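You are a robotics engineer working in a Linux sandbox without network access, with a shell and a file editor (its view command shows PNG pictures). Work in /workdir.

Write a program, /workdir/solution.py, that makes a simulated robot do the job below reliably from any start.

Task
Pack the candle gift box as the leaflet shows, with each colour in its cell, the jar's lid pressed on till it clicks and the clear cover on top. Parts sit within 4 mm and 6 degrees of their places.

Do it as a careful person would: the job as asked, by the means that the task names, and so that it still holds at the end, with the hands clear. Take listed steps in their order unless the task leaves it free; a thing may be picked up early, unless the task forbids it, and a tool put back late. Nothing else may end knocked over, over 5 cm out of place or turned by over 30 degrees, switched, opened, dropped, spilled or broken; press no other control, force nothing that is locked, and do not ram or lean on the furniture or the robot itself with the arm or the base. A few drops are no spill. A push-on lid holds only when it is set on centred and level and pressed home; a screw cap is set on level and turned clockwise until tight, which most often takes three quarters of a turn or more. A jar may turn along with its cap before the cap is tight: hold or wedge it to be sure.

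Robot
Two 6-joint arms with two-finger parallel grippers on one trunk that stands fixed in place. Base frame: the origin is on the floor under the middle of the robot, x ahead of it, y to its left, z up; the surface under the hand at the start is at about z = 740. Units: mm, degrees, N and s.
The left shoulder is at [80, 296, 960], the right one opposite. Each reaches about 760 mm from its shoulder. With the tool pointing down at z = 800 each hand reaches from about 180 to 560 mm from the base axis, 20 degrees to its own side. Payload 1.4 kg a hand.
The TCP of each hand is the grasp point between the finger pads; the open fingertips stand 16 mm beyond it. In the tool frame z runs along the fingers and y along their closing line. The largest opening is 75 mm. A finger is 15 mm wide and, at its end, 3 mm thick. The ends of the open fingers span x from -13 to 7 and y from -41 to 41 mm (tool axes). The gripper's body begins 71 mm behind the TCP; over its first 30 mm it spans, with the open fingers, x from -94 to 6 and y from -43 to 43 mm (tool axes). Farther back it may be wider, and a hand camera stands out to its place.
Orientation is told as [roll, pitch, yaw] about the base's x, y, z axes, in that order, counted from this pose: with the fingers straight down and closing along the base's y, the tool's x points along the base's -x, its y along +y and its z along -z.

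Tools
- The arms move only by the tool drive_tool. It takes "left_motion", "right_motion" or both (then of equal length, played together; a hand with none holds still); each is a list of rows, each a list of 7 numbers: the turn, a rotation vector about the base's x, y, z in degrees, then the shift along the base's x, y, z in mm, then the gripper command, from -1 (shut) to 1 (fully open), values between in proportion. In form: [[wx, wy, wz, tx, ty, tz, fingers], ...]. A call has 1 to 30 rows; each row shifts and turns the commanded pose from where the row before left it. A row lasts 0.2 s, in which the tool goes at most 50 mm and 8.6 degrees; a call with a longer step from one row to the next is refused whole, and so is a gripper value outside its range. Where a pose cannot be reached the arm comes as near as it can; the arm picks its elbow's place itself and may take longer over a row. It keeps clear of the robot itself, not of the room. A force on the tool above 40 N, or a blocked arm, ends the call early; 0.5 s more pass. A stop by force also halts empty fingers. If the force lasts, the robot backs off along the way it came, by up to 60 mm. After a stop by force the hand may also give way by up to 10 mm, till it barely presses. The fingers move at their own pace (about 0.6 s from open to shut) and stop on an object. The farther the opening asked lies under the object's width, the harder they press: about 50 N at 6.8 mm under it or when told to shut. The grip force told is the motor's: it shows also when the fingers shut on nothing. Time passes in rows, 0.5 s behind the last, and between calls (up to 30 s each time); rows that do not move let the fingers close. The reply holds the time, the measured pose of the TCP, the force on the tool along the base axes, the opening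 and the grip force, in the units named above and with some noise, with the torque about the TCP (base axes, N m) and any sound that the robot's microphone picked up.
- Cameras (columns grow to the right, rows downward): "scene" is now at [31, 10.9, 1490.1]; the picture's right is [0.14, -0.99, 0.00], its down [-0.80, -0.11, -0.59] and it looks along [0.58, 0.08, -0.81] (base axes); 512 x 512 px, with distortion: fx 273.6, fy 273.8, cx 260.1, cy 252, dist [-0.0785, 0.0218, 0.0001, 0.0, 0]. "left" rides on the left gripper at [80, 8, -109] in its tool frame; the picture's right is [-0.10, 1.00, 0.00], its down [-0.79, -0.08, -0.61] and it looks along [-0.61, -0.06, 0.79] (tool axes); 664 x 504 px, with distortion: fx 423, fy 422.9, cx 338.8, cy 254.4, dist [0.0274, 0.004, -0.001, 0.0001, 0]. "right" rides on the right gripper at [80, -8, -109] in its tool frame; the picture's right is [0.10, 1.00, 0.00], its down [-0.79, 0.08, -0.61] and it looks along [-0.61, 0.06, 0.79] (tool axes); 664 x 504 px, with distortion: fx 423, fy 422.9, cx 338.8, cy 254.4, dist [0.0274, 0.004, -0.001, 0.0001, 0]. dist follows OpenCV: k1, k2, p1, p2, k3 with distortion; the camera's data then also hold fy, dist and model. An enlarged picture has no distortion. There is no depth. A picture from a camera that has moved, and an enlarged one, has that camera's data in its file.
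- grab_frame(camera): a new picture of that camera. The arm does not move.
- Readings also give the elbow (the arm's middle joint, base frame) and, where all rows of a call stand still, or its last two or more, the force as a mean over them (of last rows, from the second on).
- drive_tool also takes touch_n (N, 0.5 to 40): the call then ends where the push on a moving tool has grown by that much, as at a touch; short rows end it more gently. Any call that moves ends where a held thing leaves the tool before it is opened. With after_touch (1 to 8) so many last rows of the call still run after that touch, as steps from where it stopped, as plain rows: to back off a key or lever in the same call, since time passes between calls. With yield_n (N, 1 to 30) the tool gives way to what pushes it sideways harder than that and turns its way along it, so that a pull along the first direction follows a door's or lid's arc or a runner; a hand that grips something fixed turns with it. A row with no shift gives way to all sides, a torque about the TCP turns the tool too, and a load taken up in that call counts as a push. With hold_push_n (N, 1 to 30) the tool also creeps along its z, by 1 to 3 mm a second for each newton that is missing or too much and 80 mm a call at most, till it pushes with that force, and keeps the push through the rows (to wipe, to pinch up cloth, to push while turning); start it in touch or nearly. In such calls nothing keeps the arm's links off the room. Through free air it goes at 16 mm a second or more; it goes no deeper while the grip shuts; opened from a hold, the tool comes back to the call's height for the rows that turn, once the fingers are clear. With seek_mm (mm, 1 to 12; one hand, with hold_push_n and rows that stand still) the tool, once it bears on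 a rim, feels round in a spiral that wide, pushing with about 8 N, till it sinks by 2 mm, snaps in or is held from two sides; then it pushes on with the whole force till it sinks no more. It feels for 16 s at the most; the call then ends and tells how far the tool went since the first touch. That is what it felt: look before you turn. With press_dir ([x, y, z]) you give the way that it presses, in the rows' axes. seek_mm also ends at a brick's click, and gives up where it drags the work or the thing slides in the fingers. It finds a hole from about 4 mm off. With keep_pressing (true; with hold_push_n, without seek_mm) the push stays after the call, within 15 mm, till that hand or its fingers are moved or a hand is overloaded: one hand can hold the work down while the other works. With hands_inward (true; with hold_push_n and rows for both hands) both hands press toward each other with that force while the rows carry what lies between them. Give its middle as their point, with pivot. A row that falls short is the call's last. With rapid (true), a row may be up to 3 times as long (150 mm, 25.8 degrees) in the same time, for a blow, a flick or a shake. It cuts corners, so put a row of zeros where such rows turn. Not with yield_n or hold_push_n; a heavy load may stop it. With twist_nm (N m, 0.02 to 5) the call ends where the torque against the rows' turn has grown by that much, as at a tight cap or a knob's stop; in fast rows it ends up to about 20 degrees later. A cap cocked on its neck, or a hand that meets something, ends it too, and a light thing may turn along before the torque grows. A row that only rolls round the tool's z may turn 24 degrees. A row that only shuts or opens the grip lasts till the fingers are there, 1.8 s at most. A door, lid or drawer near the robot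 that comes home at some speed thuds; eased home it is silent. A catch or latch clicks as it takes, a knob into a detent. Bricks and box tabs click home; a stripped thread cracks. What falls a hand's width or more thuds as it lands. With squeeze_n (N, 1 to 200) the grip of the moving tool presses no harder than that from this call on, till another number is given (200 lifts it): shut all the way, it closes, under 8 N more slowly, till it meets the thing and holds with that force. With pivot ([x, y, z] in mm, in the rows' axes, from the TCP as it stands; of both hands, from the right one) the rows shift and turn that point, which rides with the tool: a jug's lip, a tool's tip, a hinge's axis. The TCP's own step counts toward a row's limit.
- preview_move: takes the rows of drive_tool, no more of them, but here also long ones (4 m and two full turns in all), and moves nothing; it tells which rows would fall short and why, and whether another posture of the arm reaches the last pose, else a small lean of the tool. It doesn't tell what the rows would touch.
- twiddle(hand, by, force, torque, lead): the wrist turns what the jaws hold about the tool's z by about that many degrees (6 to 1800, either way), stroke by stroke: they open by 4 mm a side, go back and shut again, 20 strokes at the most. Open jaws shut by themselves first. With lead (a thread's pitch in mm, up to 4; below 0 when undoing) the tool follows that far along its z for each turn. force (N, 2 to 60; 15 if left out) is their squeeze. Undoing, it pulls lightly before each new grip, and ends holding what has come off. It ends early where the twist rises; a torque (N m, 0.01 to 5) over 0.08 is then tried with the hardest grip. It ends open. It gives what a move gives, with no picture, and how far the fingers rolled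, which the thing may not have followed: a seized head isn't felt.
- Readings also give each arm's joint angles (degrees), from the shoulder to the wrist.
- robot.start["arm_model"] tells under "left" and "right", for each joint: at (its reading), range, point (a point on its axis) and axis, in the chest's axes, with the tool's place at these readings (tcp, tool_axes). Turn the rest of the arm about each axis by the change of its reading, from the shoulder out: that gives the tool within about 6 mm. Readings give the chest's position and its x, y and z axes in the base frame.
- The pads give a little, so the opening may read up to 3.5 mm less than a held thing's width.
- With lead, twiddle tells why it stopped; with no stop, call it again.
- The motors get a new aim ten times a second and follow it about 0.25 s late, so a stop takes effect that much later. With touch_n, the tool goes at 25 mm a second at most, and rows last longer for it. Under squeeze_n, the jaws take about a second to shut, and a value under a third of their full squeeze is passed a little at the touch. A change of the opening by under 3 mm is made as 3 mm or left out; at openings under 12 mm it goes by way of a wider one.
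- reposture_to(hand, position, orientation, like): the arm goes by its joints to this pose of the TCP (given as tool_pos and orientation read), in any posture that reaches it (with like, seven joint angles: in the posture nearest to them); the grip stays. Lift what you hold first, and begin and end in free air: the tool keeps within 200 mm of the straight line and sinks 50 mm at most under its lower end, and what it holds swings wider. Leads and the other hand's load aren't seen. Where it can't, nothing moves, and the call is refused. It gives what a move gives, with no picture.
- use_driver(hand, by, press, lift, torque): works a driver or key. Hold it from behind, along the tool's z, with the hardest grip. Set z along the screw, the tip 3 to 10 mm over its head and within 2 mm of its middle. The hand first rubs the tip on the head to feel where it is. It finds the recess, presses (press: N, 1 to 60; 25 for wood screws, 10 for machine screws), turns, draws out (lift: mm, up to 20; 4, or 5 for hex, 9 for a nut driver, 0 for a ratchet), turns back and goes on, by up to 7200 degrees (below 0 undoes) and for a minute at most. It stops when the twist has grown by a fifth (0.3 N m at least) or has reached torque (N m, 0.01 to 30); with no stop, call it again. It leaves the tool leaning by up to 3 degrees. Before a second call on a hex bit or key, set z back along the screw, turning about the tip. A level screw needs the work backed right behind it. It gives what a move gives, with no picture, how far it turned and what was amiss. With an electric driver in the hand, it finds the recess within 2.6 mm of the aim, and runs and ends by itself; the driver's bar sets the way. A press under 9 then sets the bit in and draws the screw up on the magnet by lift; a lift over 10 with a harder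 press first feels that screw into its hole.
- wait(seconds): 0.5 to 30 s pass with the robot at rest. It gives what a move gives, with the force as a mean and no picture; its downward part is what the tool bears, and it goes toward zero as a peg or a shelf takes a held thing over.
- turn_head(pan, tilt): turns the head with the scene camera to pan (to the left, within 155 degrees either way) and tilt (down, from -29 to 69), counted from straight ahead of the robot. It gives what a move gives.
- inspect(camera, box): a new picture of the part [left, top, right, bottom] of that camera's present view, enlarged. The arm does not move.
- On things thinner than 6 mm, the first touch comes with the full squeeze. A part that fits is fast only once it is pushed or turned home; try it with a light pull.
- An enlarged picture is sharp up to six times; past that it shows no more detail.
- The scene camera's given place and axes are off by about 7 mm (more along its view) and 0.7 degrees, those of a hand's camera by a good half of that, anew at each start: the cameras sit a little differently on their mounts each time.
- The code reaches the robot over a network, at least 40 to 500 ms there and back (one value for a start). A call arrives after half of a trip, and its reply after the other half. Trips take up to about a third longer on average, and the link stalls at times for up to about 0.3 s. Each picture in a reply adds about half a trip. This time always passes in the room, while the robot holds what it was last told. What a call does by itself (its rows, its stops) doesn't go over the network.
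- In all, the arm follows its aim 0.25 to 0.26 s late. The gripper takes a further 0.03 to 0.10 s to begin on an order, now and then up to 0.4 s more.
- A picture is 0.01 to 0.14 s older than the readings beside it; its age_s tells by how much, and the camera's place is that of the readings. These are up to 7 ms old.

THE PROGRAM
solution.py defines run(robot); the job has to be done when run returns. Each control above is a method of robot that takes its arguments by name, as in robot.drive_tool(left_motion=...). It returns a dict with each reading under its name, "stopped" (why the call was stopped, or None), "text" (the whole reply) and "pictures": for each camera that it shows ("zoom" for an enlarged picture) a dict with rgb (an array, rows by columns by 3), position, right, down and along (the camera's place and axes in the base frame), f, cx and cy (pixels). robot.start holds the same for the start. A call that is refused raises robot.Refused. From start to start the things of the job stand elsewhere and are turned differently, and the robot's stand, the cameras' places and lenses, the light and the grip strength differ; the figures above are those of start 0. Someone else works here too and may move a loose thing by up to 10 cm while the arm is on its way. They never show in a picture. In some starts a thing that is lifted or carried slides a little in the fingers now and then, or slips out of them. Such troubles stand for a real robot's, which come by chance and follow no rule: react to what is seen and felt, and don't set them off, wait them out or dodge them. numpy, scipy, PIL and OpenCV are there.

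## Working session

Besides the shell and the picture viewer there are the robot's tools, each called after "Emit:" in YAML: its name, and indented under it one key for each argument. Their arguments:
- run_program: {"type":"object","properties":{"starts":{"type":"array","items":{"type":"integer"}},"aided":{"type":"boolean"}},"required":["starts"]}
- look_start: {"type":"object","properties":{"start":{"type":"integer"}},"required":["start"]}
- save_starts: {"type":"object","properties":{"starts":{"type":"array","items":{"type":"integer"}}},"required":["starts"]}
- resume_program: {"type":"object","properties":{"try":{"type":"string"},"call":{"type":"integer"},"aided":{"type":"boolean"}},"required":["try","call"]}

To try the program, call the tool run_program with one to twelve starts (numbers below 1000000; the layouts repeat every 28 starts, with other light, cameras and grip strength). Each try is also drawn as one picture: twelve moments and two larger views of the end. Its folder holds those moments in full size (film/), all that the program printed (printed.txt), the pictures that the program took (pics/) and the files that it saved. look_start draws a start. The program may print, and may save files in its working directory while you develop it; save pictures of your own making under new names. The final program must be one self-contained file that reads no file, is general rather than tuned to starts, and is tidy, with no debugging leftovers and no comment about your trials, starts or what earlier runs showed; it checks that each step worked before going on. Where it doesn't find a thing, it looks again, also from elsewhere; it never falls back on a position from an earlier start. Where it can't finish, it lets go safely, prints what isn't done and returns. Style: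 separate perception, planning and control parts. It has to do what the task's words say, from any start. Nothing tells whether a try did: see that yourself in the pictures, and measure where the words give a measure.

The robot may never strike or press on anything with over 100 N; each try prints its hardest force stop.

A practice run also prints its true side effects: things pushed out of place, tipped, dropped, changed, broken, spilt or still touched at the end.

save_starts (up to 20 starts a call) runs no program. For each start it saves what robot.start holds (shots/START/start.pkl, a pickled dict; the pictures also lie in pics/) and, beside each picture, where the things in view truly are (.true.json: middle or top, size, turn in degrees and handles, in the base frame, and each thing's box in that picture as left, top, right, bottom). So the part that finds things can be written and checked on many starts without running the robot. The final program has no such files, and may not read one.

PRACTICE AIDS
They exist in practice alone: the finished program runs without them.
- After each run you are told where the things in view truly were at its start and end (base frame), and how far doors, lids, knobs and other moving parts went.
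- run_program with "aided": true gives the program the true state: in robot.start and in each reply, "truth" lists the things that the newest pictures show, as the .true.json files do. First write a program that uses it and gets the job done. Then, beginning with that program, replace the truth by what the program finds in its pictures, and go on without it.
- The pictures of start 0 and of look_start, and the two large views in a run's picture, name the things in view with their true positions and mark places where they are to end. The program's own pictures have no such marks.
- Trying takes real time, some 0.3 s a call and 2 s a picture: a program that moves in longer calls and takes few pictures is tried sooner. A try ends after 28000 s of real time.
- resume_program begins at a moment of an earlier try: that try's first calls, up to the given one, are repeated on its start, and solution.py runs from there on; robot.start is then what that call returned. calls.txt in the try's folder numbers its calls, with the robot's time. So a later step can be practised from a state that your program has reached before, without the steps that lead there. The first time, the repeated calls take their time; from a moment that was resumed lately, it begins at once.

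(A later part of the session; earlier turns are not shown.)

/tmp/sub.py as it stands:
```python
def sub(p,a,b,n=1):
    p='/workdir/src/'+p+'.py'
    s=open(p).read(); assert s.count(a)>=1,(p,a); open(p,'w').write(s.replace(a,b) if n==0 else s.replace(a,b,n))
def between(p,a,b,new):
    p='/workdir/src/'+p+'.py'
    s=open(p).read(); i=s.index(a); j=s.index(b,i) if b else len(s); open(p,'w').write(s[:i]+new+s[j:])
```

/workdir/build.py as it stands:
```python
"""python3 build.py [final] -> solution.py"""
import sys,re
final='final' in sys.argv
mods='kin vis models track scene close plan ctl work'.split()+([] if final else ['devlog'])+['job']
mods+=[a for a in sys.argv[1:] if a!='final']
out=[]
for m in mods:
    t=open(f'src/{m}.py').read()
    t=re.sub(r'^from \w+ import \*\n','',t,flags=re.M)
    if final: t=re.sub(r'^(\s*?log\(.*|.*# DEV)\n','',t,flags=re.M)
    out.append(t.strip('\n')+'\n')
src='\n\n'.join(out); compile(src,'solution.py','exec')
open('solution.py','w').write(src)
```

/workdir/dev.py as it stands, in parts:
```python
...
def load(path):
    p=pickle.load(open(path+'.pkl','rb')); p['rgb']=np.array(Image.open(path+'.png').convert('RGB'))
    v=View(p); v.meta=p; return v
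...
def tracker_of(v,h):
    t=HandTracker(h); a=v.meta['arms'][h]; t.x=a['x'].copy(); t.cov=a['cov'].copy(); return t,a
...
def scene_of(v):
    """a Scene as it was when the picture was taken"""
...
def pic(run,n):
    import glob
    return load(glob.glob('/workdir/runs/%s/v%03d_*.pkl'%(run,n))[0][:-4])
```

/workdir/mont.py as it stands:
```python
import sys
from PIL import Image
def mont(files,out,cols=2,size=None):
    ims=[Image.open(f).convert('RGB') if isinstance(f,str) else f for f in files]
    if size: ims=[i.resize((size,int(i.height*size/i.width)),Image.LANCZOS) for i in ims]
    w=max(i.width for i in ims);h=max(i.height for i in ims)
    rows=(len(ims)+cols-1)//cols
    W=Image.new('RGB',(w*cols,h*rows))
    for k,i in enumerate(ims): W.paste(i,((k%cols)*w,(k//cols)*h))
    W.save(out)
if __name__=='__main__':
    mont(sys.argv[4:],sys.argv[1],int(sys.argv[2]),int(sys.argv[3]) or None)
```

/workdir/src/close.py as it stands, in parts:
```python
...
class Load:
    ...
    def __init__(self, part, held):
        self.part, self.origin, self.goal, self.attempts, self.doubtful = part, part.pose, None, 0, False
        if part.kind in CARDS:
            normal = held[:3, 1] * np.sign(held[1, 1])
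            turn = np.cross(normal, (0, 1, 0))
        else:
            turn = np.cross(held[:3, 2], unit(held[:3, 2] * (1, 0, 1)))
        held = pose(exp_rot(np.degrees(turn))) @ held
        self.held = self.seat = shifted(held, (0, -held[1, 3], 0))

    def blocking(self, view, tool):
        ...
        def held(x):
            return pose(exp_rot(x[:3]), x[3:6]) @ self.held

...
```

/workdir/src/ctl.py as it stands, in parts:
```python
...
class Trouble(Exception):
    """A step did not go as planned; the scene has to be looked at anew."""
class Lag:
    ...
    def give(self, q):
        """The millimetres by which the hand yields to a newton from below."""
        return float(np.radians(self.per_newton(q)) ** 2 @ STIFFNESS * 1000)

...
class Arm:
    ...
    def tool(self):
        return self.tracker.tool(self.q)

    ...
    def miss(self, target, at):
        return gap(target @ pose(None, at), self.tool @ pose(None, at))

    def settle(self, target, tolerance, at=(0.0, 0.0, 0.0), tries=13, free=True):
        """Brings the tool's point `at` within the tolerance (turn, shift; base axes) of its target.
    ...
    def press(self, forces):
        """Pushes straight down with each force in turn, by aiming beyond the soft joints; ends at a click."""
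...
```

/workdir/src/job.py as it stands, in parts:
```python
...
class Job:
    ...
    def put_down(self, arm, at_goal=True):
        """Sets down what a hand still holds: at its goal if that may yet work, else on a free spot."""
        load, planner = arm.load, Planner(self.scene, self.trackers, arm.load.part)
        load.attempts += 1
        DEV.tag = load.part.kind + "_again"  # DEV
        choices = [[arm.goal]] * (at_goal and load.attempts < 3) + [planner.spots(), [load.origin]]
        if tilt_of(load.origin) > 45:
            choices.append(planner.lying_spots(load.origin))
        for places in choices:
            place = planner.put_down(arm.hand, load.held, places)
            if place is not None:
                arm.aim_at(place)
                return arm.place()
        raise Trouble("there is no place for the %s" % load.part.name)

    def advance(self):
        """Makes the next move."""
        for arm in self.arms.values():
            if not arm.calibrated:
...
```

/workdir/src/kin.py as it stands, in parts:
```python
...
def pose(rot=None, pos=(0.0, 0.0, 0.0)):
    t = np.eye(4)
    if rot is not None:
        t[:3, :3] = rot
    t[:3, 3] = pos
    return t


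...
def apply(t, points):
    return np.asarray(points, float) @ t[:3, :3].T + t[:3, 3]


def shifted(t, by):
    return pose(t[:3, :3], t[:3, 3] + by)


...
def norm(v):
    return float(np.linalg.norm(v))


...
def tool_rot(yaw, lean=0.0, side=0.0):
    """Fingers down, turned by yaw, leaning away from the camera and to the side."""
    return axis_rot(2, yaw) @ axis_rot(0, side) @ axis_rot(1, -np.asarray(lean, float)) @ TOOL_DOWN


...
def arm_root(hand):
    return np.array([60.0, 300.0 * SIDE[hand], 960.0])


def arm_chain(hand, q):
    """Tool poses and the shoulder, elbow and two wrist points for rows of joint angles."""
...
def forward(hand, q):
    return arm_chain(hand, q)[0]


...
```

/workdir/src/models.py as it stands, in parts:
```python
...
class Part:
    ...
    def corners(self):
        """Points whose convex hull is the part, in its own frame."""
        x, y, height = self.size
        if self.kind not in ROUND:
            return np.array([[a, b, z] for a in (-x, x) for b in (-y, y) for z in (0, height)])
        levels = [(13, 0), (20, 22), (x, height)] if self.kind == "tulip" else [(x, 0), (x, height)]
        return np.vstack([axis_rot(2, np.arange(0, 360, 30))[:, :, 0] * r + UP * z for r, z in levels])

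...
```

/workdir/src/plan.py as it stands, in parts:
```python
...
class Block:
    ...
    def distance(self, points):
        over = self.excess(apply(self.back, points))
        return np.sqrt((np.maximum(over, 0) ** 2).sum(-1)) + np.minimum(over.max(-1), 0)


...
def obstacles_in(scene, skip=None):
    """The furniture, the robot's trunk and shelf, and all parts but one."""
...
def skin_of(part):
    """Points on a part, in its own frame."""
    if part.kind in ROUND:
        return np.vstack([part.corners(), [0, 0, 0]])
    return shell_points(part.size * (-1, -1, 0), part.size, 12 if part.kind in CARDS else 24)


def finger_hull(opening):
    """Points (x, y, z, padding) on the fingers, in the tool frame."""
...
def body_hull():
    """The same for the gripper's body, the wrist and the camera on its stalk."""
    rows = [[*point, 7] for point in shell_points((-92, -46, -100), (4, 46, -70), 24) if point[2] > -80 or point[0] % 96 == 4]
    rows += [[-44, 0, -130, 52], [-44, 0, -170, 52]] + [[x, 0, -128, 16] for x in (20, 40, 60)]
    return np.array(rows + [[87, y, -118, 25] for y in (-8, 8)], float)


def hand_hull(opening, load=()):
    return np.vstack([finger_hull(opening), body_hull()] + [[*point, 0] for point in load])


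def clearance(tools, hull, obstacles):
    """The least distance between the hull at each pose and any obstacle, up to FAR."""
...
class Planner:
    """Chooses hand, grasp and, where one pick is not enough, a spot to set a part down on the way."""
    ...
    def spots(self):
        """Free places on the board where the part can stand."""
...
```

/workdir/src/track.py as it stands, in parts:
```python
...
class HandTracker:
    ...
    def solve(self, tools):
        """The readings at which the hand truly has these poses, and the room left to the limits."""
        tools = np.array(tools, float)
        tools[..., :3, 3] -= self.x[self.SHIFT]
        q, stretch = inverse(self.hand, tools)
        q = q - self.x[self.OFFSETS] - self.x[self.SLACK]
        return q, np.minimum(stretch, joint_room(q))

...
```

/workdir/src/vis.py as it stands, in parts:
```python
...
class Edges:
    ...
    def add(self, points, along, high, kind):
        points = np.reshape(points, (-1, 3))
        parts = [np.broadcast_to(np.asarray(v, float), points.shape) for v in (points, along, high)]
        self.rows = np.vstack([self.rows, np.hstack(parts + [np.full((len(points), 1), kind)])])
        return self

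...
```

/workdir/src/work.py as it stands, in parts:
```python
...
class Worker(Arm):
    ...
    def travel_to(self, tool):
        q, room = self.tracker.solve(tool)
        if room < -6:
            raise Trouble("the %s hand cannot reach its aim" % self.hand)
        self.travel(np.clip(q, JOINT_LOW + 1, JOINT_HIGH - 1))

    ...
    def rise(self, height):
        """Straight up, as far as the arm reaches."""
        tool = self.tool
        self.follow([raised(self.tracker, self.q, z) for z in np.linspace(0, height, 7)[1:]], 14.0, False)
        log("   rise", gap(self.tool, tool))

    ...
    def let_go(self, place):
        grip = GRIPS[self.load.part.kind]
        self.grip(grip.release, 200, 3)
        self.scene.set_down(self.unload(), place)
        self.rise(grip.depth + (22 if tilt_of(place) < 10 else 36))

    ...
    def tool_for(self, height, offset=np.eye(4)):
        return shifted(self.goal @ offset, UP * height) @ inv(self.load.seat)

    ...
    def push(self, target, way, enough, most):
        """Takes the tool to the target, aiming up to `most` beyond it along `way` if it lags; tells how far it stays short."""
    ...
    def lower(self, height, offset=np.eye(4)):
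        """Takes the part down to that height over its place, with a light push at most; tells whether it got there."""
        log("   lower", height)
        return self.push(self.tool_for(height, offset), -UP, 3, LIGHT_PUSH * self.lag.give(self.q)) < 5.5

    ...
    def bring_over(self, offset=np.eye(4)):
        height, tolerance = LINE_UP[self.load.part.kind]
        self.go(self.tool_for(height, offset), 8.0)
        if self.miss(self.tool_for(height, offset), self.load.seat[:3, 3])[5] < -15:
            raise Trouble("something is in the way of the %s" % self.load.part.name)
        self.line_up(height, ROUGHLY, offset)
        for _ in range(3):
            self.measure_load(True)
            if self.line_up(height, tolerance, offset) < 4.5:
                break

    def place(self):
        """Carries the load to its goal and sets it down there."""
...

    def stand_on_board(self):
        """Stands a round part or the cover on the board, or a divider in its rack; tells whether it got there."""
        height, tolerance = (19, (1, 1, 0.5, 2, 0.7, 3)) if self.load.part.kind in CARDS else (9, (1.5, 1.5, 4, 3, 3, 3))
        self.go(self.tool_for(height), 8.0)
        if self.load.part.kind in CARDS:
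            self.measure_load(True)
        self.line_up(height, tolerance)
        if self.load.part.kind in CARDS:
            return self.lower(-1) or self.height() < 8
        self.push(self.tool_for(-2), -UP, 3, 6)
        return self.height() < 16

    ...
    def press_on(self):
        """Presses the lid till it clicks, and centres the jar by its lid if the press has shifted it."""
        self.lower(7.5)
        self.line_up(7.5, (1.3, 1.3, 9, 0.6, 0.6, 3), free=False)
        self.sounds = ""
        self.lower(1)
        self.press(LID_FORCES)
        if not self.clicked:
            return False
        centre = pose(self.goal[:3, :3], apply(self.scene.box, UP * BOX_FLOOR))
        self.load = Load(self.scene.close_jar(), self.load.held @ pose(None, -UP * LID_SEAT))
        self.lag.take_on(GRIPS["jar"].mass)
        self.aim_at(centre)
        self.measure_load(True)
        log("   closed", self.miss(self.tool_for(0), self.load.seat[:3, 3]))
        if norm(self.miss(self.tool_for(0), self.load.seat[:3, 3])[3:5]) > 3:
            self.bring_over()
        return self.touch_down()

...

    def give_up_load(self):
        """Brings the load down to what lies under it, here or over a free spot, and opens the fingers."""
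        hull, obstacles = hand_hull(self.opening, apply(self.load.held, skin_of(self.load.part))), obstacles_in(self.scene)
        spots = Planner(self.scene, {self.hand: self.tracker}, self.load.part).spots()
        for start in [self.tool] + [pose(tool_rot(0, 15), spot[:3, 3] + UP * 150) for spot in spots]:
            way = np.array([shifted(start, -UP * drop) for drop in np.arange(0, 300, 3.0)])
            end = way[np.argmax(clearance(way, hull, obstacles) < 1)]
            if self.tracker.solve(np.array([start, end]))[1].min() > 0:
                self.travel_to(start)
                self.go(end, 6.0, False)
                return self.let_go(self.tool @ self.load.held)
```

View /tmp/m.png

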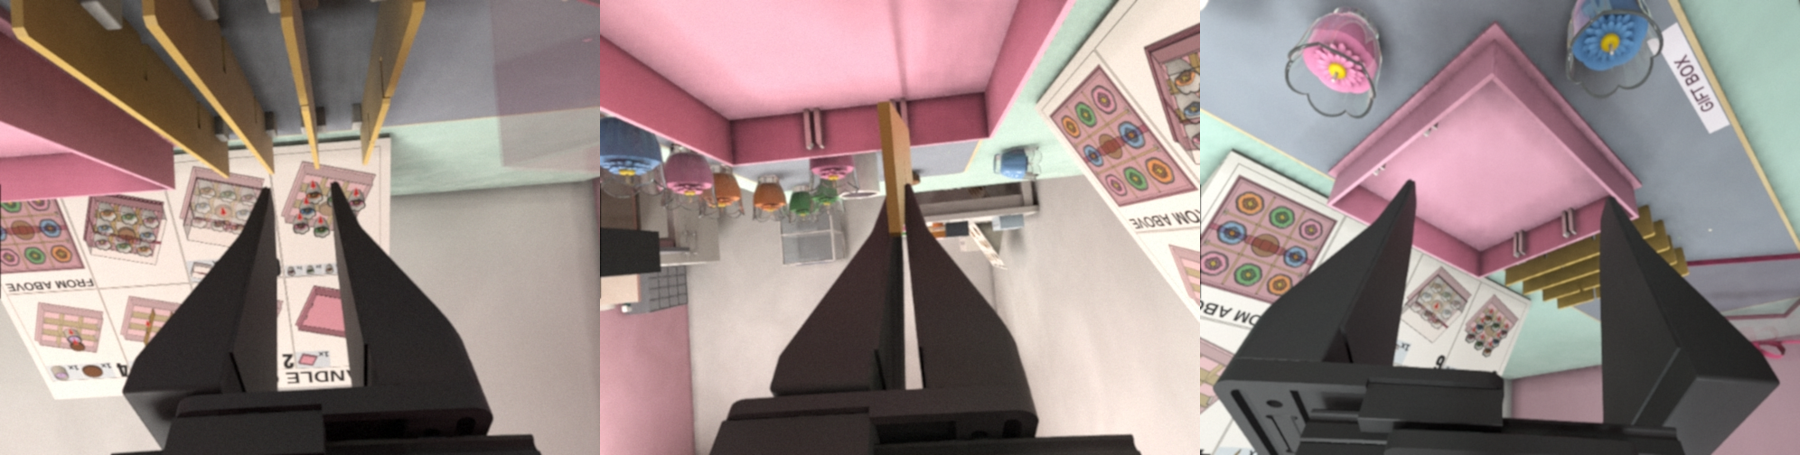

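```bash
cd /workdir; grep -h "learn v" runs/02[0-3]_start*/log.txt | awk '$5>15{print $3,int($7/100)*100,int($9*20)/20}' | sort | uniq -c | sort -k2,2 -k4,4n | awk '{printf "%s ",$0; if(NR%4==0)print ""}'; echo; sed -n 325,345p runs/023_start28/log.txt | grep -v "step " | cut -c1-150; echo; sed -n 222,262p runs/023_start29/log.txt | grep -v "step \|travel\|rise" | cut -c1-150; grep -E "^(LEG|TROUBLE)" runs/023_start37/log.txt | cut -c1-100 | sed -n 4,20p
```

```text
      4 False 500 0.4       1 False 400 0.45       4 False 600 0.45       1 False 400 0.5 
      8 False 500 0.5       1 False 400 0.55       2 False 600 0.55       2 True 400 0.55 
      8 True 500 0.55      13 True 600 0.55       3 True 400 0.6       8 True 500 0.6 
     11 True 600 0.6       4 True 400 0.65      11 True 500 0.65       2 True 600 0.7 
      3 True 400 0.7      16 True 500 0.7       1 True 400 0.75       2 True 500 0.75 

   push [-0. -0. -1.] 3.8 [-0.44  0.63  0.04 -2.54 -1.36 -0.07] [-4.7 -2.7 -1.6]
      settle 1 [-0.08  0.14  0.03 -0.51  0.38 -0.34]
   lower 1
   push [-0. -0. -1.] 0.0 [-0.5   0.68  0.05 -3.15 -1.44 -5.75] [-5.3 -4.6 -1. ]
   push [-0. -0. -1.] 5.7 [-1.21  1.53  0.03 -6.66 -4.98 -4.93] [-4.1 -3.4  0.9]
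   push [-0. -0. -1.] 10.7 [-1.65  2.06  0.04 -9.52 -6.62 -4.74] [-1.2  0.2  3. ]
   press 9 [484.4   22.13 824.15] [-0.6 -0.6  7. ] 
   press 13 [483.91  22.2  822.79] [-1.1 -1.3 10.1] 
   press 17 [484.43  22.82 821.22] [ 0.8  0.8 16.6] 
   press 22 [483.6   22.5  818.81] [-3.1 -1.5 18.9] 
   press 27 [481.23  21.55 815.33] [-1.7 -0.9 24.4] 
TROUBLE the lid does not go into its place
   rise [-0.07  0.08 -0.    1.52  0.55 35.55]
   travel right lack -12.0 37
   box v072 score 472 share 0.80 [-0.01  0.39  0.22]
SURVEY 14 box [480.61  20.56] 0.43
      jar [1.72 0.34 5.11] tilt 0.3 yaw 29.6 share 0.86
   travel right lack -1.0 37
   learn v075 True blur 5.7 score 437 share 0.70 surprise 0.5 [-0.    0.02 -0.05  0.24 -0.55 -0.08]
   load v075 None score 90 share 0.51 surprise 0.0 [ 0.22 -0.28 -0.07 -0.04 -0.    0.09]

   push [-0. -0. -1.] 0.0 [ 0.42  0.41 -0.05  0.07  1.34 -6.38] [-4.6  5.1 -0.2]
   push [-0. -0. -1.] 6.4 [ 0.24  0.11  0.01 -0.49  0.67  3.92] [-1.1  1.2 -0.4]
   lower -1.5
   push [-0. -0. -1.] 0.0 [ 0.19  0.17  0.01 -0.15  0.67 -2.5 ] [-2.6  2.6  0.7]
   box v056 score 422 share 0.76 [-0.    0.    0.09]
SURVEY 15 box [436.42 -33.99] 0.28
      long divider [-0.05 28.95  5.  ] tilt 0.0 yaw -0.0 share 0.95
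LEG 66 jar right cost 17 [ 388.39 -187.77  773.04] -> [436.42 -33.99 754.  ] [ 0.4   0.14 -0.9 ]
TROUBLE the jar is not where it was
   box v060 score 422 share 0.76 [ 0. -0.  0.]
SURVEY 15 box [436.42 -33.99] 0.28
      jar [-103.61 -156.17    0.06] tilt 0.2 yaw -0.3 share 0.82
LEG 331 jar right cost 18 [ 333.49 -190.67  773.06] -> [436.42 -33.99 754.  ] [ 0.37  0.21 -0.9 ]
      settle 0 [ 0.22 -0.46  0.17  1.5   0.7   0.91]
      settle 1 [ 0.02 -0.08 -0.13  0.84 -0.8  -0.23]
   gripped 44.8 [ 0.11 -0.04 -0.17  0.74 -0.73 -0.25]
      settle 0 [ 0.44 -0.42  0.3   1.31  0.94  0.62]
      settle 0 [-0.19 -0.08 -0.11  0.83 -1.27 -2.34]
      settle 2 [-0.16  0.22  0.25  0.26  0.01 -0.21]
   lower 0
   push [-0. -0. -1.] 0.0 [-0.1   0.3   0.1  -0.76 -0.52 -1.56] [ 0.6 -0.8  0.1]
      settle 0 [-0.1   0.3   0.1  -0.76 -0.52 -1.06]
LEG 214 long divider left cost 3 [478.04 193.05 765.71] -> [478.18  91.36 754.  ] [ 0.17  0.01 -0.99
LEG 59 jar right cost 15 [ 493.62 -224.03  773.06] -> [477.37  62.48 754.  ] [ 0.42  0.07 -0.9 ]
LEG 306 lid right cost 38 [284.44 -68.74 753.41] -> [334.67 -64.78 749.  ] [ 0.13 -0.04 -0.99]
LEG 315 lid right cost 56 [281.75 -68.21 755.57] -> [334.67 -64.78 749.  ] [ 0.31  0.01 -0.95]
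LEG 346 lid right cost 35 [337.03 -65.71 760.11] -> [334.67 -64.78 749.  ] [ 0.3  -0.09 -0.95]
LEG 355 lid right cost 18 [334.61 -65.53 758.1 ] -> [478.41  63.38 796.  ] [ 0.33  0.27 -0.91]
LEG 264 orange tulip left cost 12 [ 319.81 -192.59  775.97] -> [538.72 121.23 754.  ] [ 0.15 -0.4  -
LEG 442 green tulip left cost 11 [437.28 -88.74 775.98] -> [539.4   63.24 754.  ] [ 0.28 -0.32 -0.91
LEG 398 pink tulip right cost 13 [ 505.3  -153.63  775.98] -> [540.09   5.22 754.  ] [ 0.37  0.21 -0
LEG 535 blue tulip right cost 14 [517.31 -87.45 775.98] -> [476.76 120.52 754.  ] [ 0.33  0.4  -0.86
LEG 580 blue tulip right cost 11 [ 335.24 -351.33  775.98] -> [478.09   4.59 754.  ] [ 0.25 -0.18 -0
LEG 488 pink tulip left cost 8 [301.46  10.01 776.04] -> [414.77 119.83 754.  ] [ 0.13 -0.12 -0.98]
LEG 625 green tulip right cost 8 [ 422.16 -280.02  775.99] -> [415.35  61.82 754.  ] [ 0.31 -0.01 -0
LEG 706 orange tulip right cost 58 [ 512.39 -406.05  760.03] -> [ 510.27 -302.16  749.  ] [ 0.11  0.
LEG 749 orange tulip right cost 8 [ 513.78 -297.13  775.99] -> [416.12   3.84 754.  ] [ 0.16  0.06 -
LEG 666 cover left cost 14 [499.82 512.55 780.45] -> [477.46  62.54 753.  ] [-0.01  0.38 -0.93]
```

```bash
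cd /workdir; for d in runs/02[23]_start*; do echo -n "$(basename $d): "; awk '/lower 7.5/{on=1; printf "\n      "} on&&/lower 1$/{l=1} on&&l&&/push/{gsub(/[\[\]]/," "); last=sprintf("lower1 b%s (%.1f %.1f %.1f)",$5,$9,$10,$11)} on&&/press/{if(last){printf "%s ",last; last=""}; f=$2} on&&/closed|TROUBLE/{gsub(/[\[\]]/," "); printf "F%s %s %s %s",f,$1,$5,$6; on=0; l=0}' $d/log.txt | tr -d '\n'; echo; done; sed -n 300,326p runs/023_start28/log.txt | grep -v "step " | cut -c1-150; grep -n -A14 "^LEG 306" runs/023_start37/log.txt | grep -v "step " | cut -c1-150
```

```text
022_start10:       lower1 b0.0 (-0.4 -0.5 -1.0) F13 closed -1.33 -0.15
022_start11:       lower1 b0.0 (0.2 0.1 -1.7) F17 closed 0.47 1.32
022_start12:       lower1 b0.0 (0.0 -0.2 -1.1) F13 closed 0.45 0.48
022_start13:       lower1 b3.1 (-0.4 0.2 -0.6) F17 closed 0.85 -1.3
022_start14:       lower1 b0.0 (0.5 -0.9 -2.0) F17 closed 0.6 -0.74
022_start15:       lower1 b0.0 (-0.1 -0.2 -1.2) F13 closed 0.07 -0.05
022_start17:       lower1 b3.9 (0.5 -0.4 -1.0) F17 closed -0.8 1.58
022_start18:       lower1 b0.0 (0.1 -0.8 -1.4) F13 closed 0.44 -0.43
022_start19:       lower1 b0.0 (0.3 -0.6 -0.8) F13 closed 0.23 0.85
022_start3:       lower1 b0.0 (-0.2 0.5 -1.7) F13 closed 1.19 1.7
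022_start5:       lower1 b3.8 (-0.9 0.5 -0.9) F17 closed -0.51 0.76
022_start7:       lower1 b0.0 (1.4 -0.5 -0.8) F13 closed 0.84 0.49
023_start28:       lower1 b10.7 (-9.5 -6.6 -4.7) F27 TROUBLE not go      lower1 b0.0 (-0.3 0.5 -1.1) F13 closed -1.33 0.1
023_start29:       lower1 b0.0 (-0.0 -0.2 -1.3) F17 closed -0.52 0.42
023_start30:       lower1 b0.0 (1.7 0.4 -0.9) F13 closed 1.07 -0.34
023_start32:       lower1 b0.0 (1.2 -0.3 -0.4) F13 closed -0.59 -1.11
023_start34:       lower1 b0.0 (1.0 -0.6 -0.9) F13 closed -1.01 0.24
023_start35:       lower1 b0.0 (0.7 0.2 -0.6) F13 closed -0.42 -0.64
023_start36:       lower1 b0.0 (0.3 1.0 -1.8) F17 closed 1.26 0.31
023_start37:       lower1 b0.0 (-0.4 -0.0 -1.1) F13 closed -1.82 0.21
023_start40: 
023_start43:       lower1 b0.0 (0.1 0.1 -1.0) F17 closed 1.52 0.08
023_start44:       lower1 b0.0 (-0.0 0.0 -1.3) F17 closed 0.34 0.18
023_start47:       lower1 b0.0 (-0.2 -1.0 -1.1) F17 closed -0.8 -0.48
   rise [ 0.13  0.28 -0.07 -2.32  0.34 31.13]
   travel right lack 1.4 59
   learn v070 True blur 6.0 score 445 share 0.63 surprise 3.0 [ 0.01  0.07  0.26 -0.92  0.61 -0.73]
   load v070 None score 93 share 0.53 surprise 0.1 [ 0.22  0.44 -0.04 -0.55 -0.05  0.23]
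   sight v070 jar score 64 share 0.87 surprise 0.3 [ 0.03  0.06  0.04 -0.25 -0.53  0.49]
      settle 3 [ 0.33 -0.46  0.26 -0.1   1.32  2.04]
      settle 0 [ 0.14 -0.1   0.14 -0.65  1.68  1.42]
   learn v071 True blur 4.2 score 427 share 0.61 surprise 5.9 [-0.06 -0.08 -0.14  0.91 -1.29  0.  ]
   load v071 None score 74 share 0.42 surprise 0.0 [ 0.08  0.16 -0.04  0.15  0.02 -0.21]
   sight v071 jar score 36 share 0.91 surprise 0.1 [ 0.01  0.02  0.01 -0.26 -0.13  0.18]
      settle 9 [-0.25  0.51 -0.03  0.25  0.44 -0.34]
   lower 7.5
   push [-0. -0. -1.] 0.0 [-0.37  0.49 -0.06 -2.1  -1.64 -3.8 ] [-3.7 -1.9 -0.6]
   push [-0. -0. -1.] 3.8 [-0.44  0.63  0.04 -2.54 -1.36 -0.07] [-4.7 -2.7 -1.6]
265:LEG 306 lid right cost 38 [284.44 -68.74 753.41] -> [334.67 -64.78 749.  ] [ 0.13 -0.04 -0.99]
266-   travel right lack -1.0 39
267-   sight v066 lid score 74 share 0.69 surprise 2.4 [  2.42 -10.08   0.69  -2.69   0.52   2.16]
268-LEG 315 lid right cost 56 [281.75 -68.21 755.57] -> [334.67 -64.78 749.  ] [ 0.31  0.01 -0.95]
269-   travel right lack -1.0 12
270-   sight v067 lid score 78 share 0.72 surprise 0.1 [ 0.38 -1.25  0.11  0.34  0.75  0.98]
271-      settle 0 [ 0.06 -0.12  0.04  0.51  0.55 -0.81]
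272-   sight v068 lid score 66 share 0.61 surprise 0.1 [-0.22 -0.03 -0.08 -0.6  -0.08 -0.02]
273-      settle 0 [-0.06 -0.22 -0.04  0.15  0.1  -0.28]
274-   gripped 44.2 [-0.06 -0.14 -0.04  0.22  0.02 -0.28]
275-   rise [-0.45  0.28  0.03 -0.6  -1.58 33.34]
276-   travel right lack -1.0 20
277-   load v069 None score 97 share 0.55 surprise 0.2 [ 0.05  0.39  0.01 -0.41 -0.07  0.67]
278-      settle 0 [ 0.14  0.26  0.11 -0.9  -0.17 -1.03]
279-   push [-0. -0. -1.] 0.0 [ 0.28 -0.02  0.02  0.22  1.25 -2.3 ] [0.4 0.3 3.1]
```

```bash
cd /workdir; sed -n 328,362p runs/023_start43/log.txt | grep -v "step " | cut -c1-250; echo; sed -n 400,432p runs/023_start47/log.txt | grep -v "step " | cut -c1-150
```

```text
   box v080 score 420 share 0.83 [-0.01 -0.01 -0.01]
SURVEY 14 box [435.78 -76.87] 0.34
      orange tulip [63.85 58.21  5.  ] tilt 0.0 yaw 90.0 share 0.70
LEG 458 green tulip right cost 11 [ 370.9  -290.22  775.96] -> [497.78 -76.51 754.  ] [ 0.31 -0.03 -0.95]
   travel right lack -3.6 24
   sight v083 green tulip score 0 share 0.00 surprise 0.0 [0. 0. 0. 0. 0. 0.]
TROUBLE the green tulip is not where it was
   rise [-0.07  0.01 -0.03  0.47 -0.41 14.62]
   travel right lack -12.0 23
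   box v084 score 421 share 0.83 [-0.    0.01  0.09]
SURVEY 14 box [435.79 -76.79] 0.34
      green tulip [-119.83 -261.68   16.42] tilt 83.2 yaw -70.6 share 0.62
LEG 472 green tulip right cost 18 [ 233.56 -268.46  766.97] -> [497.79 -76.42 754.  ] [ 0.03  0.17 -0.98]
   travel right lack -1.0 35
   sight v087 green tulip score 83 share 0.59 surprise 0.3 [ 0.02  0.01 -0.32 -2.6  -0.13  0.46]
      settle 0 [ 0.26 -0.47  0.17  1.3   0.57  0.87]
STOP None ["right hand out of reach, approached as far as the arm can: row 3 (row 3: the arm would meet the robot's body; short by 6.0 mm and 0.0 degrees)"] [ 11.76  -3.99 155.18  25.4   80.77 -65.96]
   sight v088 green tulip score 77 share 0.53 surprise 0.1 [ 0.    0.01 -0.21 -0.39  0.31  0.08]
STOP None ["right hand out of reach, approached as far as the arm can: row 2 (row 2: the arm would meet the robot's body; short by 4.0 mm and 0.0 degrees)"] [ 11.8   -4.26 155.14  25.91  80.7  -65.7 ]
STOP None ["right hand out of reach, approached as far as the arm can: row 2 (row 2: the arm would meet the robot's body; short by 3.0 mm and 0.0 degrees)"] [ 11.8   -4.15 155.14  25.79  80.69 -65.7 ]
STOP None ["right hand out of reach, approached as far as the arm can: row 3 (row 3: the arm would meet the robot's body; short by 4.0 mm and 0.0 degrees)"] [ 11.86  -4.13 155.13  25.77  80.7  -65.69]
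STOP None ["right hand out of reach, approached as far as the arm can: row 1 (row 1: the arm would meet the robot's body; short by 4.0 mm and 0.0 degrees)"] [ 11.86  -4.05 155.14  25.61  80.73 -65.69]
      settle 5 [ 0.31 -1.11 -0.15 -1.05 -0.27 -0.45]
   gripped 41.9 [ 0.3  -1.17 -0.07 -0.93 -0.08 -0.51]
   rise [-0.15  0.26  0.03 -1.73 -0.84 48.94]
   travel right lack -1.0 58
   learn v089 True blur 5.3 score 277 share 0.58 surprise 0.7 [ 0.14 -0.05 -0.07  0.2   0.27 -0.11]
   load v089 None score 62 share 0.50 surprise 0.1 [-0.06  0.82 -0.27 -0.02 -0.01 -0.34]
      settle 0 [ 0.49 -0.42 -0.84  0.26 -0.79 -1.33]
      settle 0 [-0.14  0.14  0.05 -0.27 -1.03 -1.96]

      settle 1 [-0.28  0.5  -0.05 -0.28  0.04  2.64]
   sight v092 green tulip score 48 share 0.38 surprise 0.3 [-0.06  0.03  0.59 -0.27  0.14 -0.44]
      settle 0 [ 0.08  0.06  0.56  0.94 -1.1  -0.44]
   gripped 42.3 [ 0.03  0.07  0.51  0.74 -1.12 -0.62]
   rise [ 0.13  0.75  0.   -3.15  0.92 46.3 ]
   travel right lack 2.9 67
   learn v093 True blur 7.0 score 163 share 0.65 surprise 15.0 [-0.56  0.65  0.35 -2.06 -0.36 -5.42]
   load v093 None score 42 share 0.42 surprise 0.4 [ 0.94  0.47 -0.47 -0.4   0.07 -0.32]
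      settle 6 [ 0.31 -0.5  -0.08  1.36  0.66  4.43]
TROUBLE something is in the way of the green tulip
   rise [-1.11  1.74  0.05 -5.55 -3.79 13.98]
   travel right lack -1.5 47
   box v094 score 418 share 0.81 [-0.    0.1   0.01]
SURVEY 13 box [532.62  69.14] -0.51
   travel right lack -1.0 46
   learn v097 True blur 6.6 score 133 share 0.60 surprise 3.1 [ 0.13 -0.36  0.19  0.64  0.87  1.93]
   load v097 None score 41 share 0.39 surprise 0.0 [ 0.29 -0.04 -0.12  0.21 -0.03  0.16]
      settle 6 [ 0.33 -0.69  0.    1.2   0.96 -3.07]
```

```bash
cd /workdir; cat > /tmp/q1.py <<'EOF'
import sys; sys.path.insert(0,'/workdir')
from dev import *
import builtins; builtins.log=lambda *a:None
from job import *
P=pickle.load(open('/workdir/runs/023_start47/plays.pkl','rb'))
v=pic('023_start47',97); t,a=tracker_of(v,'right'); sc=scene_of(v)
for p in P:
    if p['n'] in (94,98,99) and p['hand']=='right':
        T=t.tool(p['q']); A=t.tool(p['aims'][-1])
        hull=hand_hull(42); obs=obstacles_in(sc)
        print(p['n'],len(p['aims']),T[:3,3],T[:3,2],'aim',A[:3,3],'F',p['F'],'clr %.1f %.1f'%(clearance(T,finger_hull(42),obs)[0],clearance(T,body_hull(),obs)[0]),p['q']-p['aims'][-1])
print()
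base=np.eye(4); body=[Block(base, (-100, -100, 0), (85, 100, 1500)),Block(base, (-100, -460, 820), (160, 460, 885))]
res=[]
for d in sorted(glob.glob('/workdir/runs/02[123]_start*')):
    P=pickle.load(open(d+'/plays.pkl','rb')); best=None
    for p in P:
        T=forward(p['hand'],p['aims']); c=clearance(T,body_hull(),body); i=c.argmin()
        if best is None or c[i]<best[0]: best=(c[i],p['aims'][i],T[i,:3,3])
    mx=max(p['aims'][:,2].max() for p in P)
    res.append((best[0],os.path.basename(d),best[1],best[2],mx))
for r in sorted(res,key=lambda r:r[0])[:8]: print('%.1f'%r[0],*r[1:4],'%.1f'%r[4])
print(sorted([round(r[4],1) for r in res])[-10:],JOINT_HIGH)
EOF
python3 /tmp/q1.py
```

```text
94 5 [595.34  68.12 870.73] [ 0.61  0.36 -0.71] aim [594.6   67.86 867.11] F [ 0.6  0.  -0.9] clr 40.0 40.0 [-0.02  0.91 -2.62  1.63 -0.04 -0.12]
94 5 [590.29  66.75 862.32] [ 0.59  0.34 -0.73] aim [590.46  65.09 856.06] F [-4.6 -3.4 -0.2] clr 40.0 40.0 [ 0.14  1.29 -3.97  2.56  0.06  0.01]
94 2 [585.28  63.75 844.85] [ 0.56  0.33 -0.76] aim [586.53  63.17 846.19] F [-3.6 -3.1 -0.7] clr 29.5 40.0 [ 0.14  1.03 -1.98  1.37  0.14 -0.05]
94 5 [583.44  62.63 835.86] [ 0.56  0.32 -0.77] aim [587.79  63.96 849.66] F [ 0.9  1.  -1.8] clr 21.9 40.0 [0.16 1.11 0.09 0.44 0.17 0.  ]
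94 8 [588.6   64.81 849.47] [ 0.58  0.34 -0.74] aim [591.52  66.46 860.1 ] F [ 4.3  2.6 -0.8] clr 31.6 40.0 [ 0.04 -0.03  1.91 -0.8   0.04 -0.04]
94 2 [589.13  65.32 850.09] [ 0.59  0.35 -0.73] aim [594.84  69.3  868.37] F [ 5.6  2.5 -0.5] clr 31.8 40.0 [ 0.01 -0.8   4.74 -2.06  0.06  0.  ]
94 10 [599.66  71.64 833.97] [ 0.62  0.37 -0.69] aim [602.66  74.52 844.25] F [ 0.3 -0.7 -0.6] clr 13.8 40.0 [-0.02  1.24 -1.14  1.61  0.16 -0.02]
94 8 [593.98  67.84 847.63] [ 0.6   0.35 -0.72] aim [599.33  71.68 866.6 ] F [-3.9 -1.9 -1.6] clr 27.7 40.0 [-0.01  0.72  1.61 -0.04  0.01 -0.05]
94 32 [ 296.94 -427.55 1218.96] [ 0.72 -0.42 -0.55] aim [ 299.35 -427.61 1222.51] F [-0.5 -0.3 -1.5] clr 40.0 40.0 [0.24 0.09 0.09 0.87 0.76 0.13]
98 2 [592.44  60.02 854.4 ] [ 0.59  0.35 -0.73] aim [591.    65.08 856.57] F [-4.2 -3.7 -1.3] clr 37.8 40.0 [-0.47  0.31 -0.42  0.7  -0.13 -0.03]
98 2 [586.89  67.58 855.29] [ 0.59  0.36 -0.73] aim [590.67  65.2  856.54] F [-7.9 -4.8 -2.4] clr 35.9 40.0 [ 0.37  0.38 -0.82  1.11  0.04 -0.04]
98 2 [588.13  62.96 842.87] [ 0.58  0.34 -0.74] aim [591.29  65.3  855.56] F [-1.4 -1.2 -1.4] clr 27.9 40.0 [ 0.01  1.43 -0.85  1.13  0.11  0.02]
98 2 [588.2   62.26 842.28] [ 0.58  0.34 -0.74] aim [591.02  65.29 855.5 ] F [ 3.   2.4 -0.6] clr 28.0 40.0 [-0.09  1.26 -0.38  0.78 -0.02 -0.05]
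98 2 [592.1   66.74 853.94] [ 0.6   0.36 -0.72] aim [591.11  65.7  855.76] F [-5.1 -3.3 -2. ] clr 34.2 40.0 [ 0.07  1.5  -2.69  1.4   0.17  0.05]
98 4 [588.72  64.33 854.75] [ 0.58  0.35 -0.74] aim [587.97  63.21 848.08] F [-3.2 -2.2  0.3] clr 36.4 40.0 [ 0.08  1.27 -4.08  2.86  0.1  -0.07]
98 11 [588.11  64.19 806.39] [ 0.59  0.35 -0.73] aim [584.36  60.9  804.5 ] F [7.1 4.2 2.2] clr 6.0 19.5 [ 0.08  0.66 -1.23 -0.42  0.14  0.09]
98 2 [588.36  66.04 807.18] [ 0.6   0.35 -0.72] aim [590.2   64.83 816.95] F [-0.5 -0.2  0.9] clr 7.2 19.3 [ 0.23  1.39 -0.95  0.31  0.21  0.08]
98 2 [586.54  63.11 807.23] [ 0.59  0.35 -0.73] aim [588.56  63.86 815.73] F [ 1.8  0.9 -0.6] clr 4.9 20.3 [ 0.06  0.85 -0.18  0.16  0.06 -0.03]
98 2 [587.68  64.06 808.34] [ 0.6   0.35 -0.72] aim [590.87  65.26 820.62] F [ 3.5  2.  -1.8] clr 6.5 19.5 [ 0.1   0.86  0.54 -0.36  0.11 -0.03]
98 2 [588.15  64.4  811.23] [ 0.6   0.36 -0.72] aim [592.99  66.86 825.44] F [-2.5 -2.1 -2.1] clr 8.8 21.8 [0.08 1.12 0.02 0.7  0.11 0.02]
99 2 [586.94  66.31 811.63] [ 0.6   0.36 -0.71] aim [591.6   68.23 824.31] F [ 6.3  4.4 -0.6] clr 9.0 22.2 [ 0.08  0.94  0.12  0.56 -0.03 -0.04]
99 9 [588.74  67.54 815.36] [ 0.59  0.36 -0.72] aim [592.58  68.67 819.95] F [-6.2 -2.8 -0.6] clr 9.8 27.6 [0.13 0.18 0.09 0.85 0.11 0.02]
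99 9 [591.27  68.31 811.55] [ 0.6   0.36 -0.71] aim [593.08  68.51 811.41] F [-7.3 -5.3  0.1] clr 8.6 22.1 [ 0.09 -0.09 -0.1   0.65  0.09  0.06]
99 9 [591.6   67.44 807.35] [ 0.6   0.36 -0.71] aim [593.22  68.5  806.61] F [-8.6 -4.3  0.7] clr 6.2 17.8 [ 0.01 -0.33  0.24  0.52  0.03  0.06]
99 4 [588.36  64.94 807.67] [ 0.59  0.35 -0.73] aim [592.77  68.36 820.41] F [-3.9 -2.4 -1.4] clr 7.1 21.0 [-0.02  1.25 -0.66  1.41  0.05 -0.04]
99 2 [592.11  67.7  815.35] [ 0.6   0.36 -0.71] aim [592.93  68.37 821.16] F [ 2.5  2.3 -1.2] clr 9.0 26.1 [ 0.03  0.98 -1.01  0.74  0.16 -0.03]
99 2 [590.27  65.73 812.16] [ 0.59  0.36 -0.72] aim [593.12  68.52 820.48] F [ 3.1  2.8 -0.5] clr 10.6 24.5 [-0.04  0.46  0.35  0.37  0.08  0.  ]
99 3 [590.43  65.68 812.27] [ 0.59  0.36 -0.72] aim [593.12  68.52 820.48] F [ 2.6  0.8 -0.4] clr 10.7 24.5 [-0.05  0.47  0.32  0.36  0.09 -0.02]
99 8 [592.29  67.02 860.  ] [ 0.61  0.37 -0.71] aim [592.34  66.2  858.18] F [-1.8 -2.  -1.3] clr 39.7 40.0 [ 0.08 -0.9   1.66 -1.28  0.06  0.  ]
99 31 [ 296.04 -428.39 1230.27] [ 0.74 -0.42 -0.52] aim [ 297.22 -426.97 1228.27] F [-0.4 -1.4 -0.8] clr 40.0 40.0 [-0.04 -0.   -0.35  0.09  0.46 -0.31]

-17.2 023_start43 [-40.93   2.08 155.17  13.72  48.82 -80.77] [ 267.81 -378.54  795.03] 157.3
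-9.0 023_start32 [ 24.36   3.16 150.39  23.82  92.24  27.04] [ 208.67 -217.87  788.46] 150.4
-4.9 021_start4 [ 69.39  65.81  47.75  52.78  55.88 -81.58] [ 203.12 -243.28  794.35] 149.2
4.7 023_start44 [  0.9   12.06 143.71  31.65  88.24  -0.8 ] [ 215.69 -293.05  786.82] 145.8
5.1 022_start5 [ 68.82  45.4   79.62  46.36  86.95 -12.64] [ 218.46 -106.93  809.64] 156.6
7.9 021_start16 [  1.55  11.04 144.26  32.42  88.78   1.51] [ 211.41 -291.21  789.46] 144.3
9.6 022_start17 [-21.31  -2.6  153.2   -7.46  86.78  -4.36] [ 331.93 -399.65  821.2 ] 155.6
12.7 022_start15 [ 13.63  15.47 139.71  35.64  93.05 -14.32] [ 221.   -281.27  790.01] 139.7
[np.float64(147.9), np.float64(149.2), np.float64(149.2), np.float64(150.2), np.float64(150.2), np.float64(150.4), np.float64(155.6), np.float64(156.6), np.float64(156.9), np.float64(157.3)] [173. 118. 175.  88. 178. 118.]
```

```bash
cd /workdir; cat > /tmp/q2.py <<'EOF'
import sys; sys.path.insert(0,'/workdir')
from dev import *
import builtins; builtins.log=lambda *a:None
from job import *
def info(h,q):
    T,pts=arm_chain(h,q); H=hand_hull(60); P=apply(T,H[:,:3])
    a,b=pts[1],pts[2]
    root=arm_root(h)
    def seg(a,b):
        t=np.clip((P-a)@(b-a)/((b-a)@(b-a)),0,1); d=np.linalg.norm(P-a-t[:,None]*(b-a),axis=1)-H[:,3]; return d.min(),H[d.argmin()]
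    shelf=Block(np.eye(4),(-100,-460,820),(160,460,860)); d=shelf.distance(P)-H[:,3]
    return seg(np.r_[root[:2],860],np.r_[root[:2],960]),seg(a,b),(d.min(),H[d.argmin()],P[d.argmin()]),T[:3,3]
q=np.array([11.8,-4.26,155.14,25.91,80.7,-65.7]); print(arm_chain('right',q)[1]); print(info('right',q))
res=[]
for d in sorted(glob.glob('/workdir/runs/02[123]_start*')):
    for p in pickle.load(open(d+'/plays.pkl','rb')):
        q=p['aims'][-1]
        if q[2]>135:
            r=info(p['hand'],q); res.append((r[0][0],r[1][0],r[2][0],os.path.basename(d),q,r[2][1],r[2][2]))
for k in range(3):
    seen=set()
    for r in sorted(res,key=lambda r:r[k]):
        if r[3] in seen: continue
        seen.add(r[3]); print('%.0f %.0f %.0f'%r[:3],*r[3:])
        if len(seen)>3: break
    print()
EOF
python3 /tmp/q2.py
```

```text
[[  79.58 -295.91  960.  ]
 [  60.38 -299.92 1223.27]
 [ 228.4  -264.82 1038.43]
 [ 232.46 -263.97  964.54]]
((np.float64(112.28652923099466), array([   4.,   46., -100.,    7.])), (np.float64(18.3511748991844), array([ -44.,    0., -170.,   52.])), (np.float64(11.403725076185992), array([  6.5,  54. , -55. ,   0. ]), array([ 171.4 , -282.35,  847.12])), array([ 226.71, -278.15,  793.2 ]))
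55 18 33 023_start44 [  3.25   8.63 145.03  31.66  90.4    1.89] [  87.    8. -118.   25.] [ 139.84 -283.46  918.32]
59 18 47 021_start16 [  1.55   2.53 139.86  44.59  88.78   1.51] [  6.5 -33.   15.8   0. ] [ 207.26 -323.81  817.7 ]
72 18 13 023_start32 [-25.37  -0.16 146.74  34.35  86.84  26.19] [  6.5 -54.  -55.    0. ] [ 170.81 -374.68  867.13]
73 18 15 021_start4 [-24.97   0.08 146.12  35.    86.85  26.02] [  6.5 -54.  -55.    0. ] [ 172.54 -374.72  868.68]

195 18 28 023_start44 [ 43.57  18.81 136.23  24.31  90.   -61.56] [-92.  46. -85.   7.] [194.83 -83.26 857.58]
134 18 38 023_start35 [  7.27  12.02 136.65  16.27  90.1    7.67] [  87.   -8. -118.   25.] [ 216.53 -270.49  888.  ]
173 18 71 023_start29 [  8.23   2.45 143.45  -6.4   89.9    4.74] [  87.    8. -118.   25.] [ 254.19 -252.84  877.16]
142 18 46 022_start17 [ -5.27  10.99 136.79  13.38  89.87   1.07] [  87.   -8. -118.   25.] [ 225.92 -320.75  885.78]

142 19 -14 023_start43 [-41.34  -3.14 152.69  20.53  47.66 -81.39] [  87.    8. -118.   25.] [ 160.05 -471.04  844.84]
72 18 11 023_start32 [-25.19   5.12 148.82  27.17  87.    26.03] [  6.5 -54.  -55.    0. ] [ 171.11 -374.92  844.05]
74 18 12 021_start4 [-25.8    5.59 148.62  27.01  86.3   26.62] [  6.5 -54.  -55.    0. ] [ 171.76 -374.49  843.03]
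110 18 12 022_start5 [ 43.65  20.14 140.46  25.83  99.81 -29.18] [   4.   46. -100.    7.] [ 178.69 -179.55  862.6 ]
```

```bash
cd /workdir; cat > /tmp/e4.py <<'EOF'
import sys; sys.path.insert(0,'/tmp')
from sub import *
sub('close','''        self.held = self.seat = shifted(held, (0, -held[1, 3], 0))
''','''        self.grasped = self.held = self.seat = shifted(held, (0, -held[1, 3], 0))
''')
sub('work','''    def stand_on_board(self):''','''    def level_card(self):
        """Turns a divider back in the fingers by pressing its edge down where it was taken from."""
        load, hover = self.load, GRIPS[self.load.part.kind].hover
        tool = load.origin @ inv(load.grasped)
        droop = load.origin[2, 3] - apply(tool @ load.held, load.part.corners())[:, 2].min()
        over = shifted(tool, UP * max(hover, droop + 25))
        self.travel_to(over)
        self.settle(over, (1, 1, 0.5, 2, 0.8, 3))
        load.held = load.seat = load.grasped
        self.push(tool, -UP, 2, 2 * LIGHT_PUSH * self.lag.give(self.q))
        self.rise(hover + 4)

    def stand_on_board(self):''')
sub('job','''                return arm.place()
        raise Trouble("there is no place''','''                return arm.place()
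        if load.part.kind in CARDS and at_goal:
            load.attempts = 1
            arm.level_card()
            return arm.place()
        raise Trouble("there is no place''')
between('work','    def give_up_load(',None,'''    def give_up_load(self):
        """Brings the load down to the table, at a free spot or where it came from, and opens the fingers."""
        hull, obstacles = hand_hull(self.opening, apply(self.load.held, skin_of(self.load.part))), obstacles_in(self.scene)
        for spot in Planner(self.scene, {self.hand: self.tracker}, self.load.part).spots() + [self.load.origin]:
            for lean in (15, 45):
                way = np.array([pose(tool_rot(0, lean), spot[:3, 3] + UP * height) for height in np.arange(180, 0, -3.0)])
                free = way[np.logical_and.accumulate(clearance(way, hull, obstacles) > 0)]
                if len(free) > 5 and self.tracker.solve(free[[-6, -1]])[1].min() > 0:
                    self.travel_to(free[-6])
                    self.go(free[-1], 6.0, False)
                    return self.let_go(self.tool @ self.load.held)
''')
sub('work','''        self.lower(1)
        self.press(LID_FORCES)
''','''        if self.push(self.tool_for(1), -UP, 3, 6) < 4:
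            self.press(LID_FORCES)
''')
sub('work','''        self.go(self.tool_for(height, offset), 8.0)
        if self.miss(self.tool_for(height, offset), self.load.seat[:3, 3])[5] < -15:
            raise Trouble("something is in the way of the %s" % self.load.part.name)
''','''        for _ in range(2):
            self.go(self.tool_for(height, offset), 8.0)
            if self.miss(self.tool_for(height, offset), self.load.seat[:3, 3])[5] > -15:
                break
        else:
            raise Trouble("something is in the way of the %s" % self.load.part.name)
''')
EOF
python3 /tmp/e4.py; python3 build.py; cp solution.py sol_024.py; grep -c . solution.py
```

```text
2146
```

Emit:
run_program:
  starts: [40]
  aided: true

```text
start 40: the program ran to its end; ended at 1096 s after 628 calls; force stops 0; side effects: none; picture: runs/024_start40/film.png
truly, at the start (base frame, mm): short card divider middle [533.0, 195.0, 766.0], turned 0.0 degrees; short card divider middle [533.0, 162.0, 766.0], turned 0.0 degrees; long card divider middle [533.0, 129.0, 766.0], turned 0.0 degrees; long card divider middle [533.0, 96.0, 766.0], turned 0.0 degrees; pink tulip gift candle middle [368.0, -185.0, 776.0], turned 4.0 degrees; pink tulip gift candle middle [499.0, -182.0, 776.0], turned 16.0 degrees; green tulip gift candle middle [394.0, -422.0, 776.0], turned 73.0 degrees; green tulip gift candle middle [454.0, -333.0, 776.0], turned 92.0 degrees; orange tulip gift candle middle [378.0, -339.0, 776.0], turned 93.0 degrees; orange tulip gift candle middle [354.0, -264.0, 776.0], turned 41.0 degrees; blue tulip gift candle middle [704.0, -367.0, 759.0], turned -91.0 degrees; blue tulip gift candle middle [379.0, -100.0, 776.0], turned -79.0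 degrees; white jar candle middle [508.0, -261.0, 773.0], turned 41.0 degrees; clear box cover middle [440.0, 353.0, 794.0], turned -29.0 degrees; wooden jar lid middle [553.0, -401.0, 757.0], turned -92.0 degrees; shallow pink gift box middle [533.0, -35.0, 768.0], turned -90.0 degrees
truly, at the end (base frame, mm): short card divider middle [502.0, -36.0, 771.0], turned -90.0 degrees; short card divider middle [564.0, -36.0, 771.0], turned -90.0 degrees; long card divider middle [533.0, -65.0, 771.0], turned 0.0 degrees; long card divider middle [533.0, -7.0, 771.0], turned 0.0 degrees; pink tulip gift candle middle [472.0, 24.0, 781.0], turned 30.0 degrees; pink tulip gift candle middle [594.0, -95.0, 781.0], turned 30.0 degrees; green tulip gift candle middle [596.0, -37.0, 781.0], turned 149.0 degrees; green tulip gift candle middle [472.0, -35.0, 781.0], turned 150.0 degrees; orange tulip gift candle middle [595.0, 20.0, 781.0], turned 150.0 degrees; orange tulip gift candle middle [470.0, -94.0, 781.0], turned 90.0 degrees; blue tulip gift candle middle [533.0, -95.0, 781.0], turned -91.0 degrees; blue tulip gift candle middle [533.0, 20.0, 781.0], turned -90.0 degrees; white jar candle middle [534.0, -36.0, 778.0], turned 81.0 degrees; clear box cover middle [534.0, -38.0, 799.0], turned -90.0 degrees; wooden jar lid middle [534.0, -36.0, 804.0], turned -51.0 degrees
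The gift box is packed.
```

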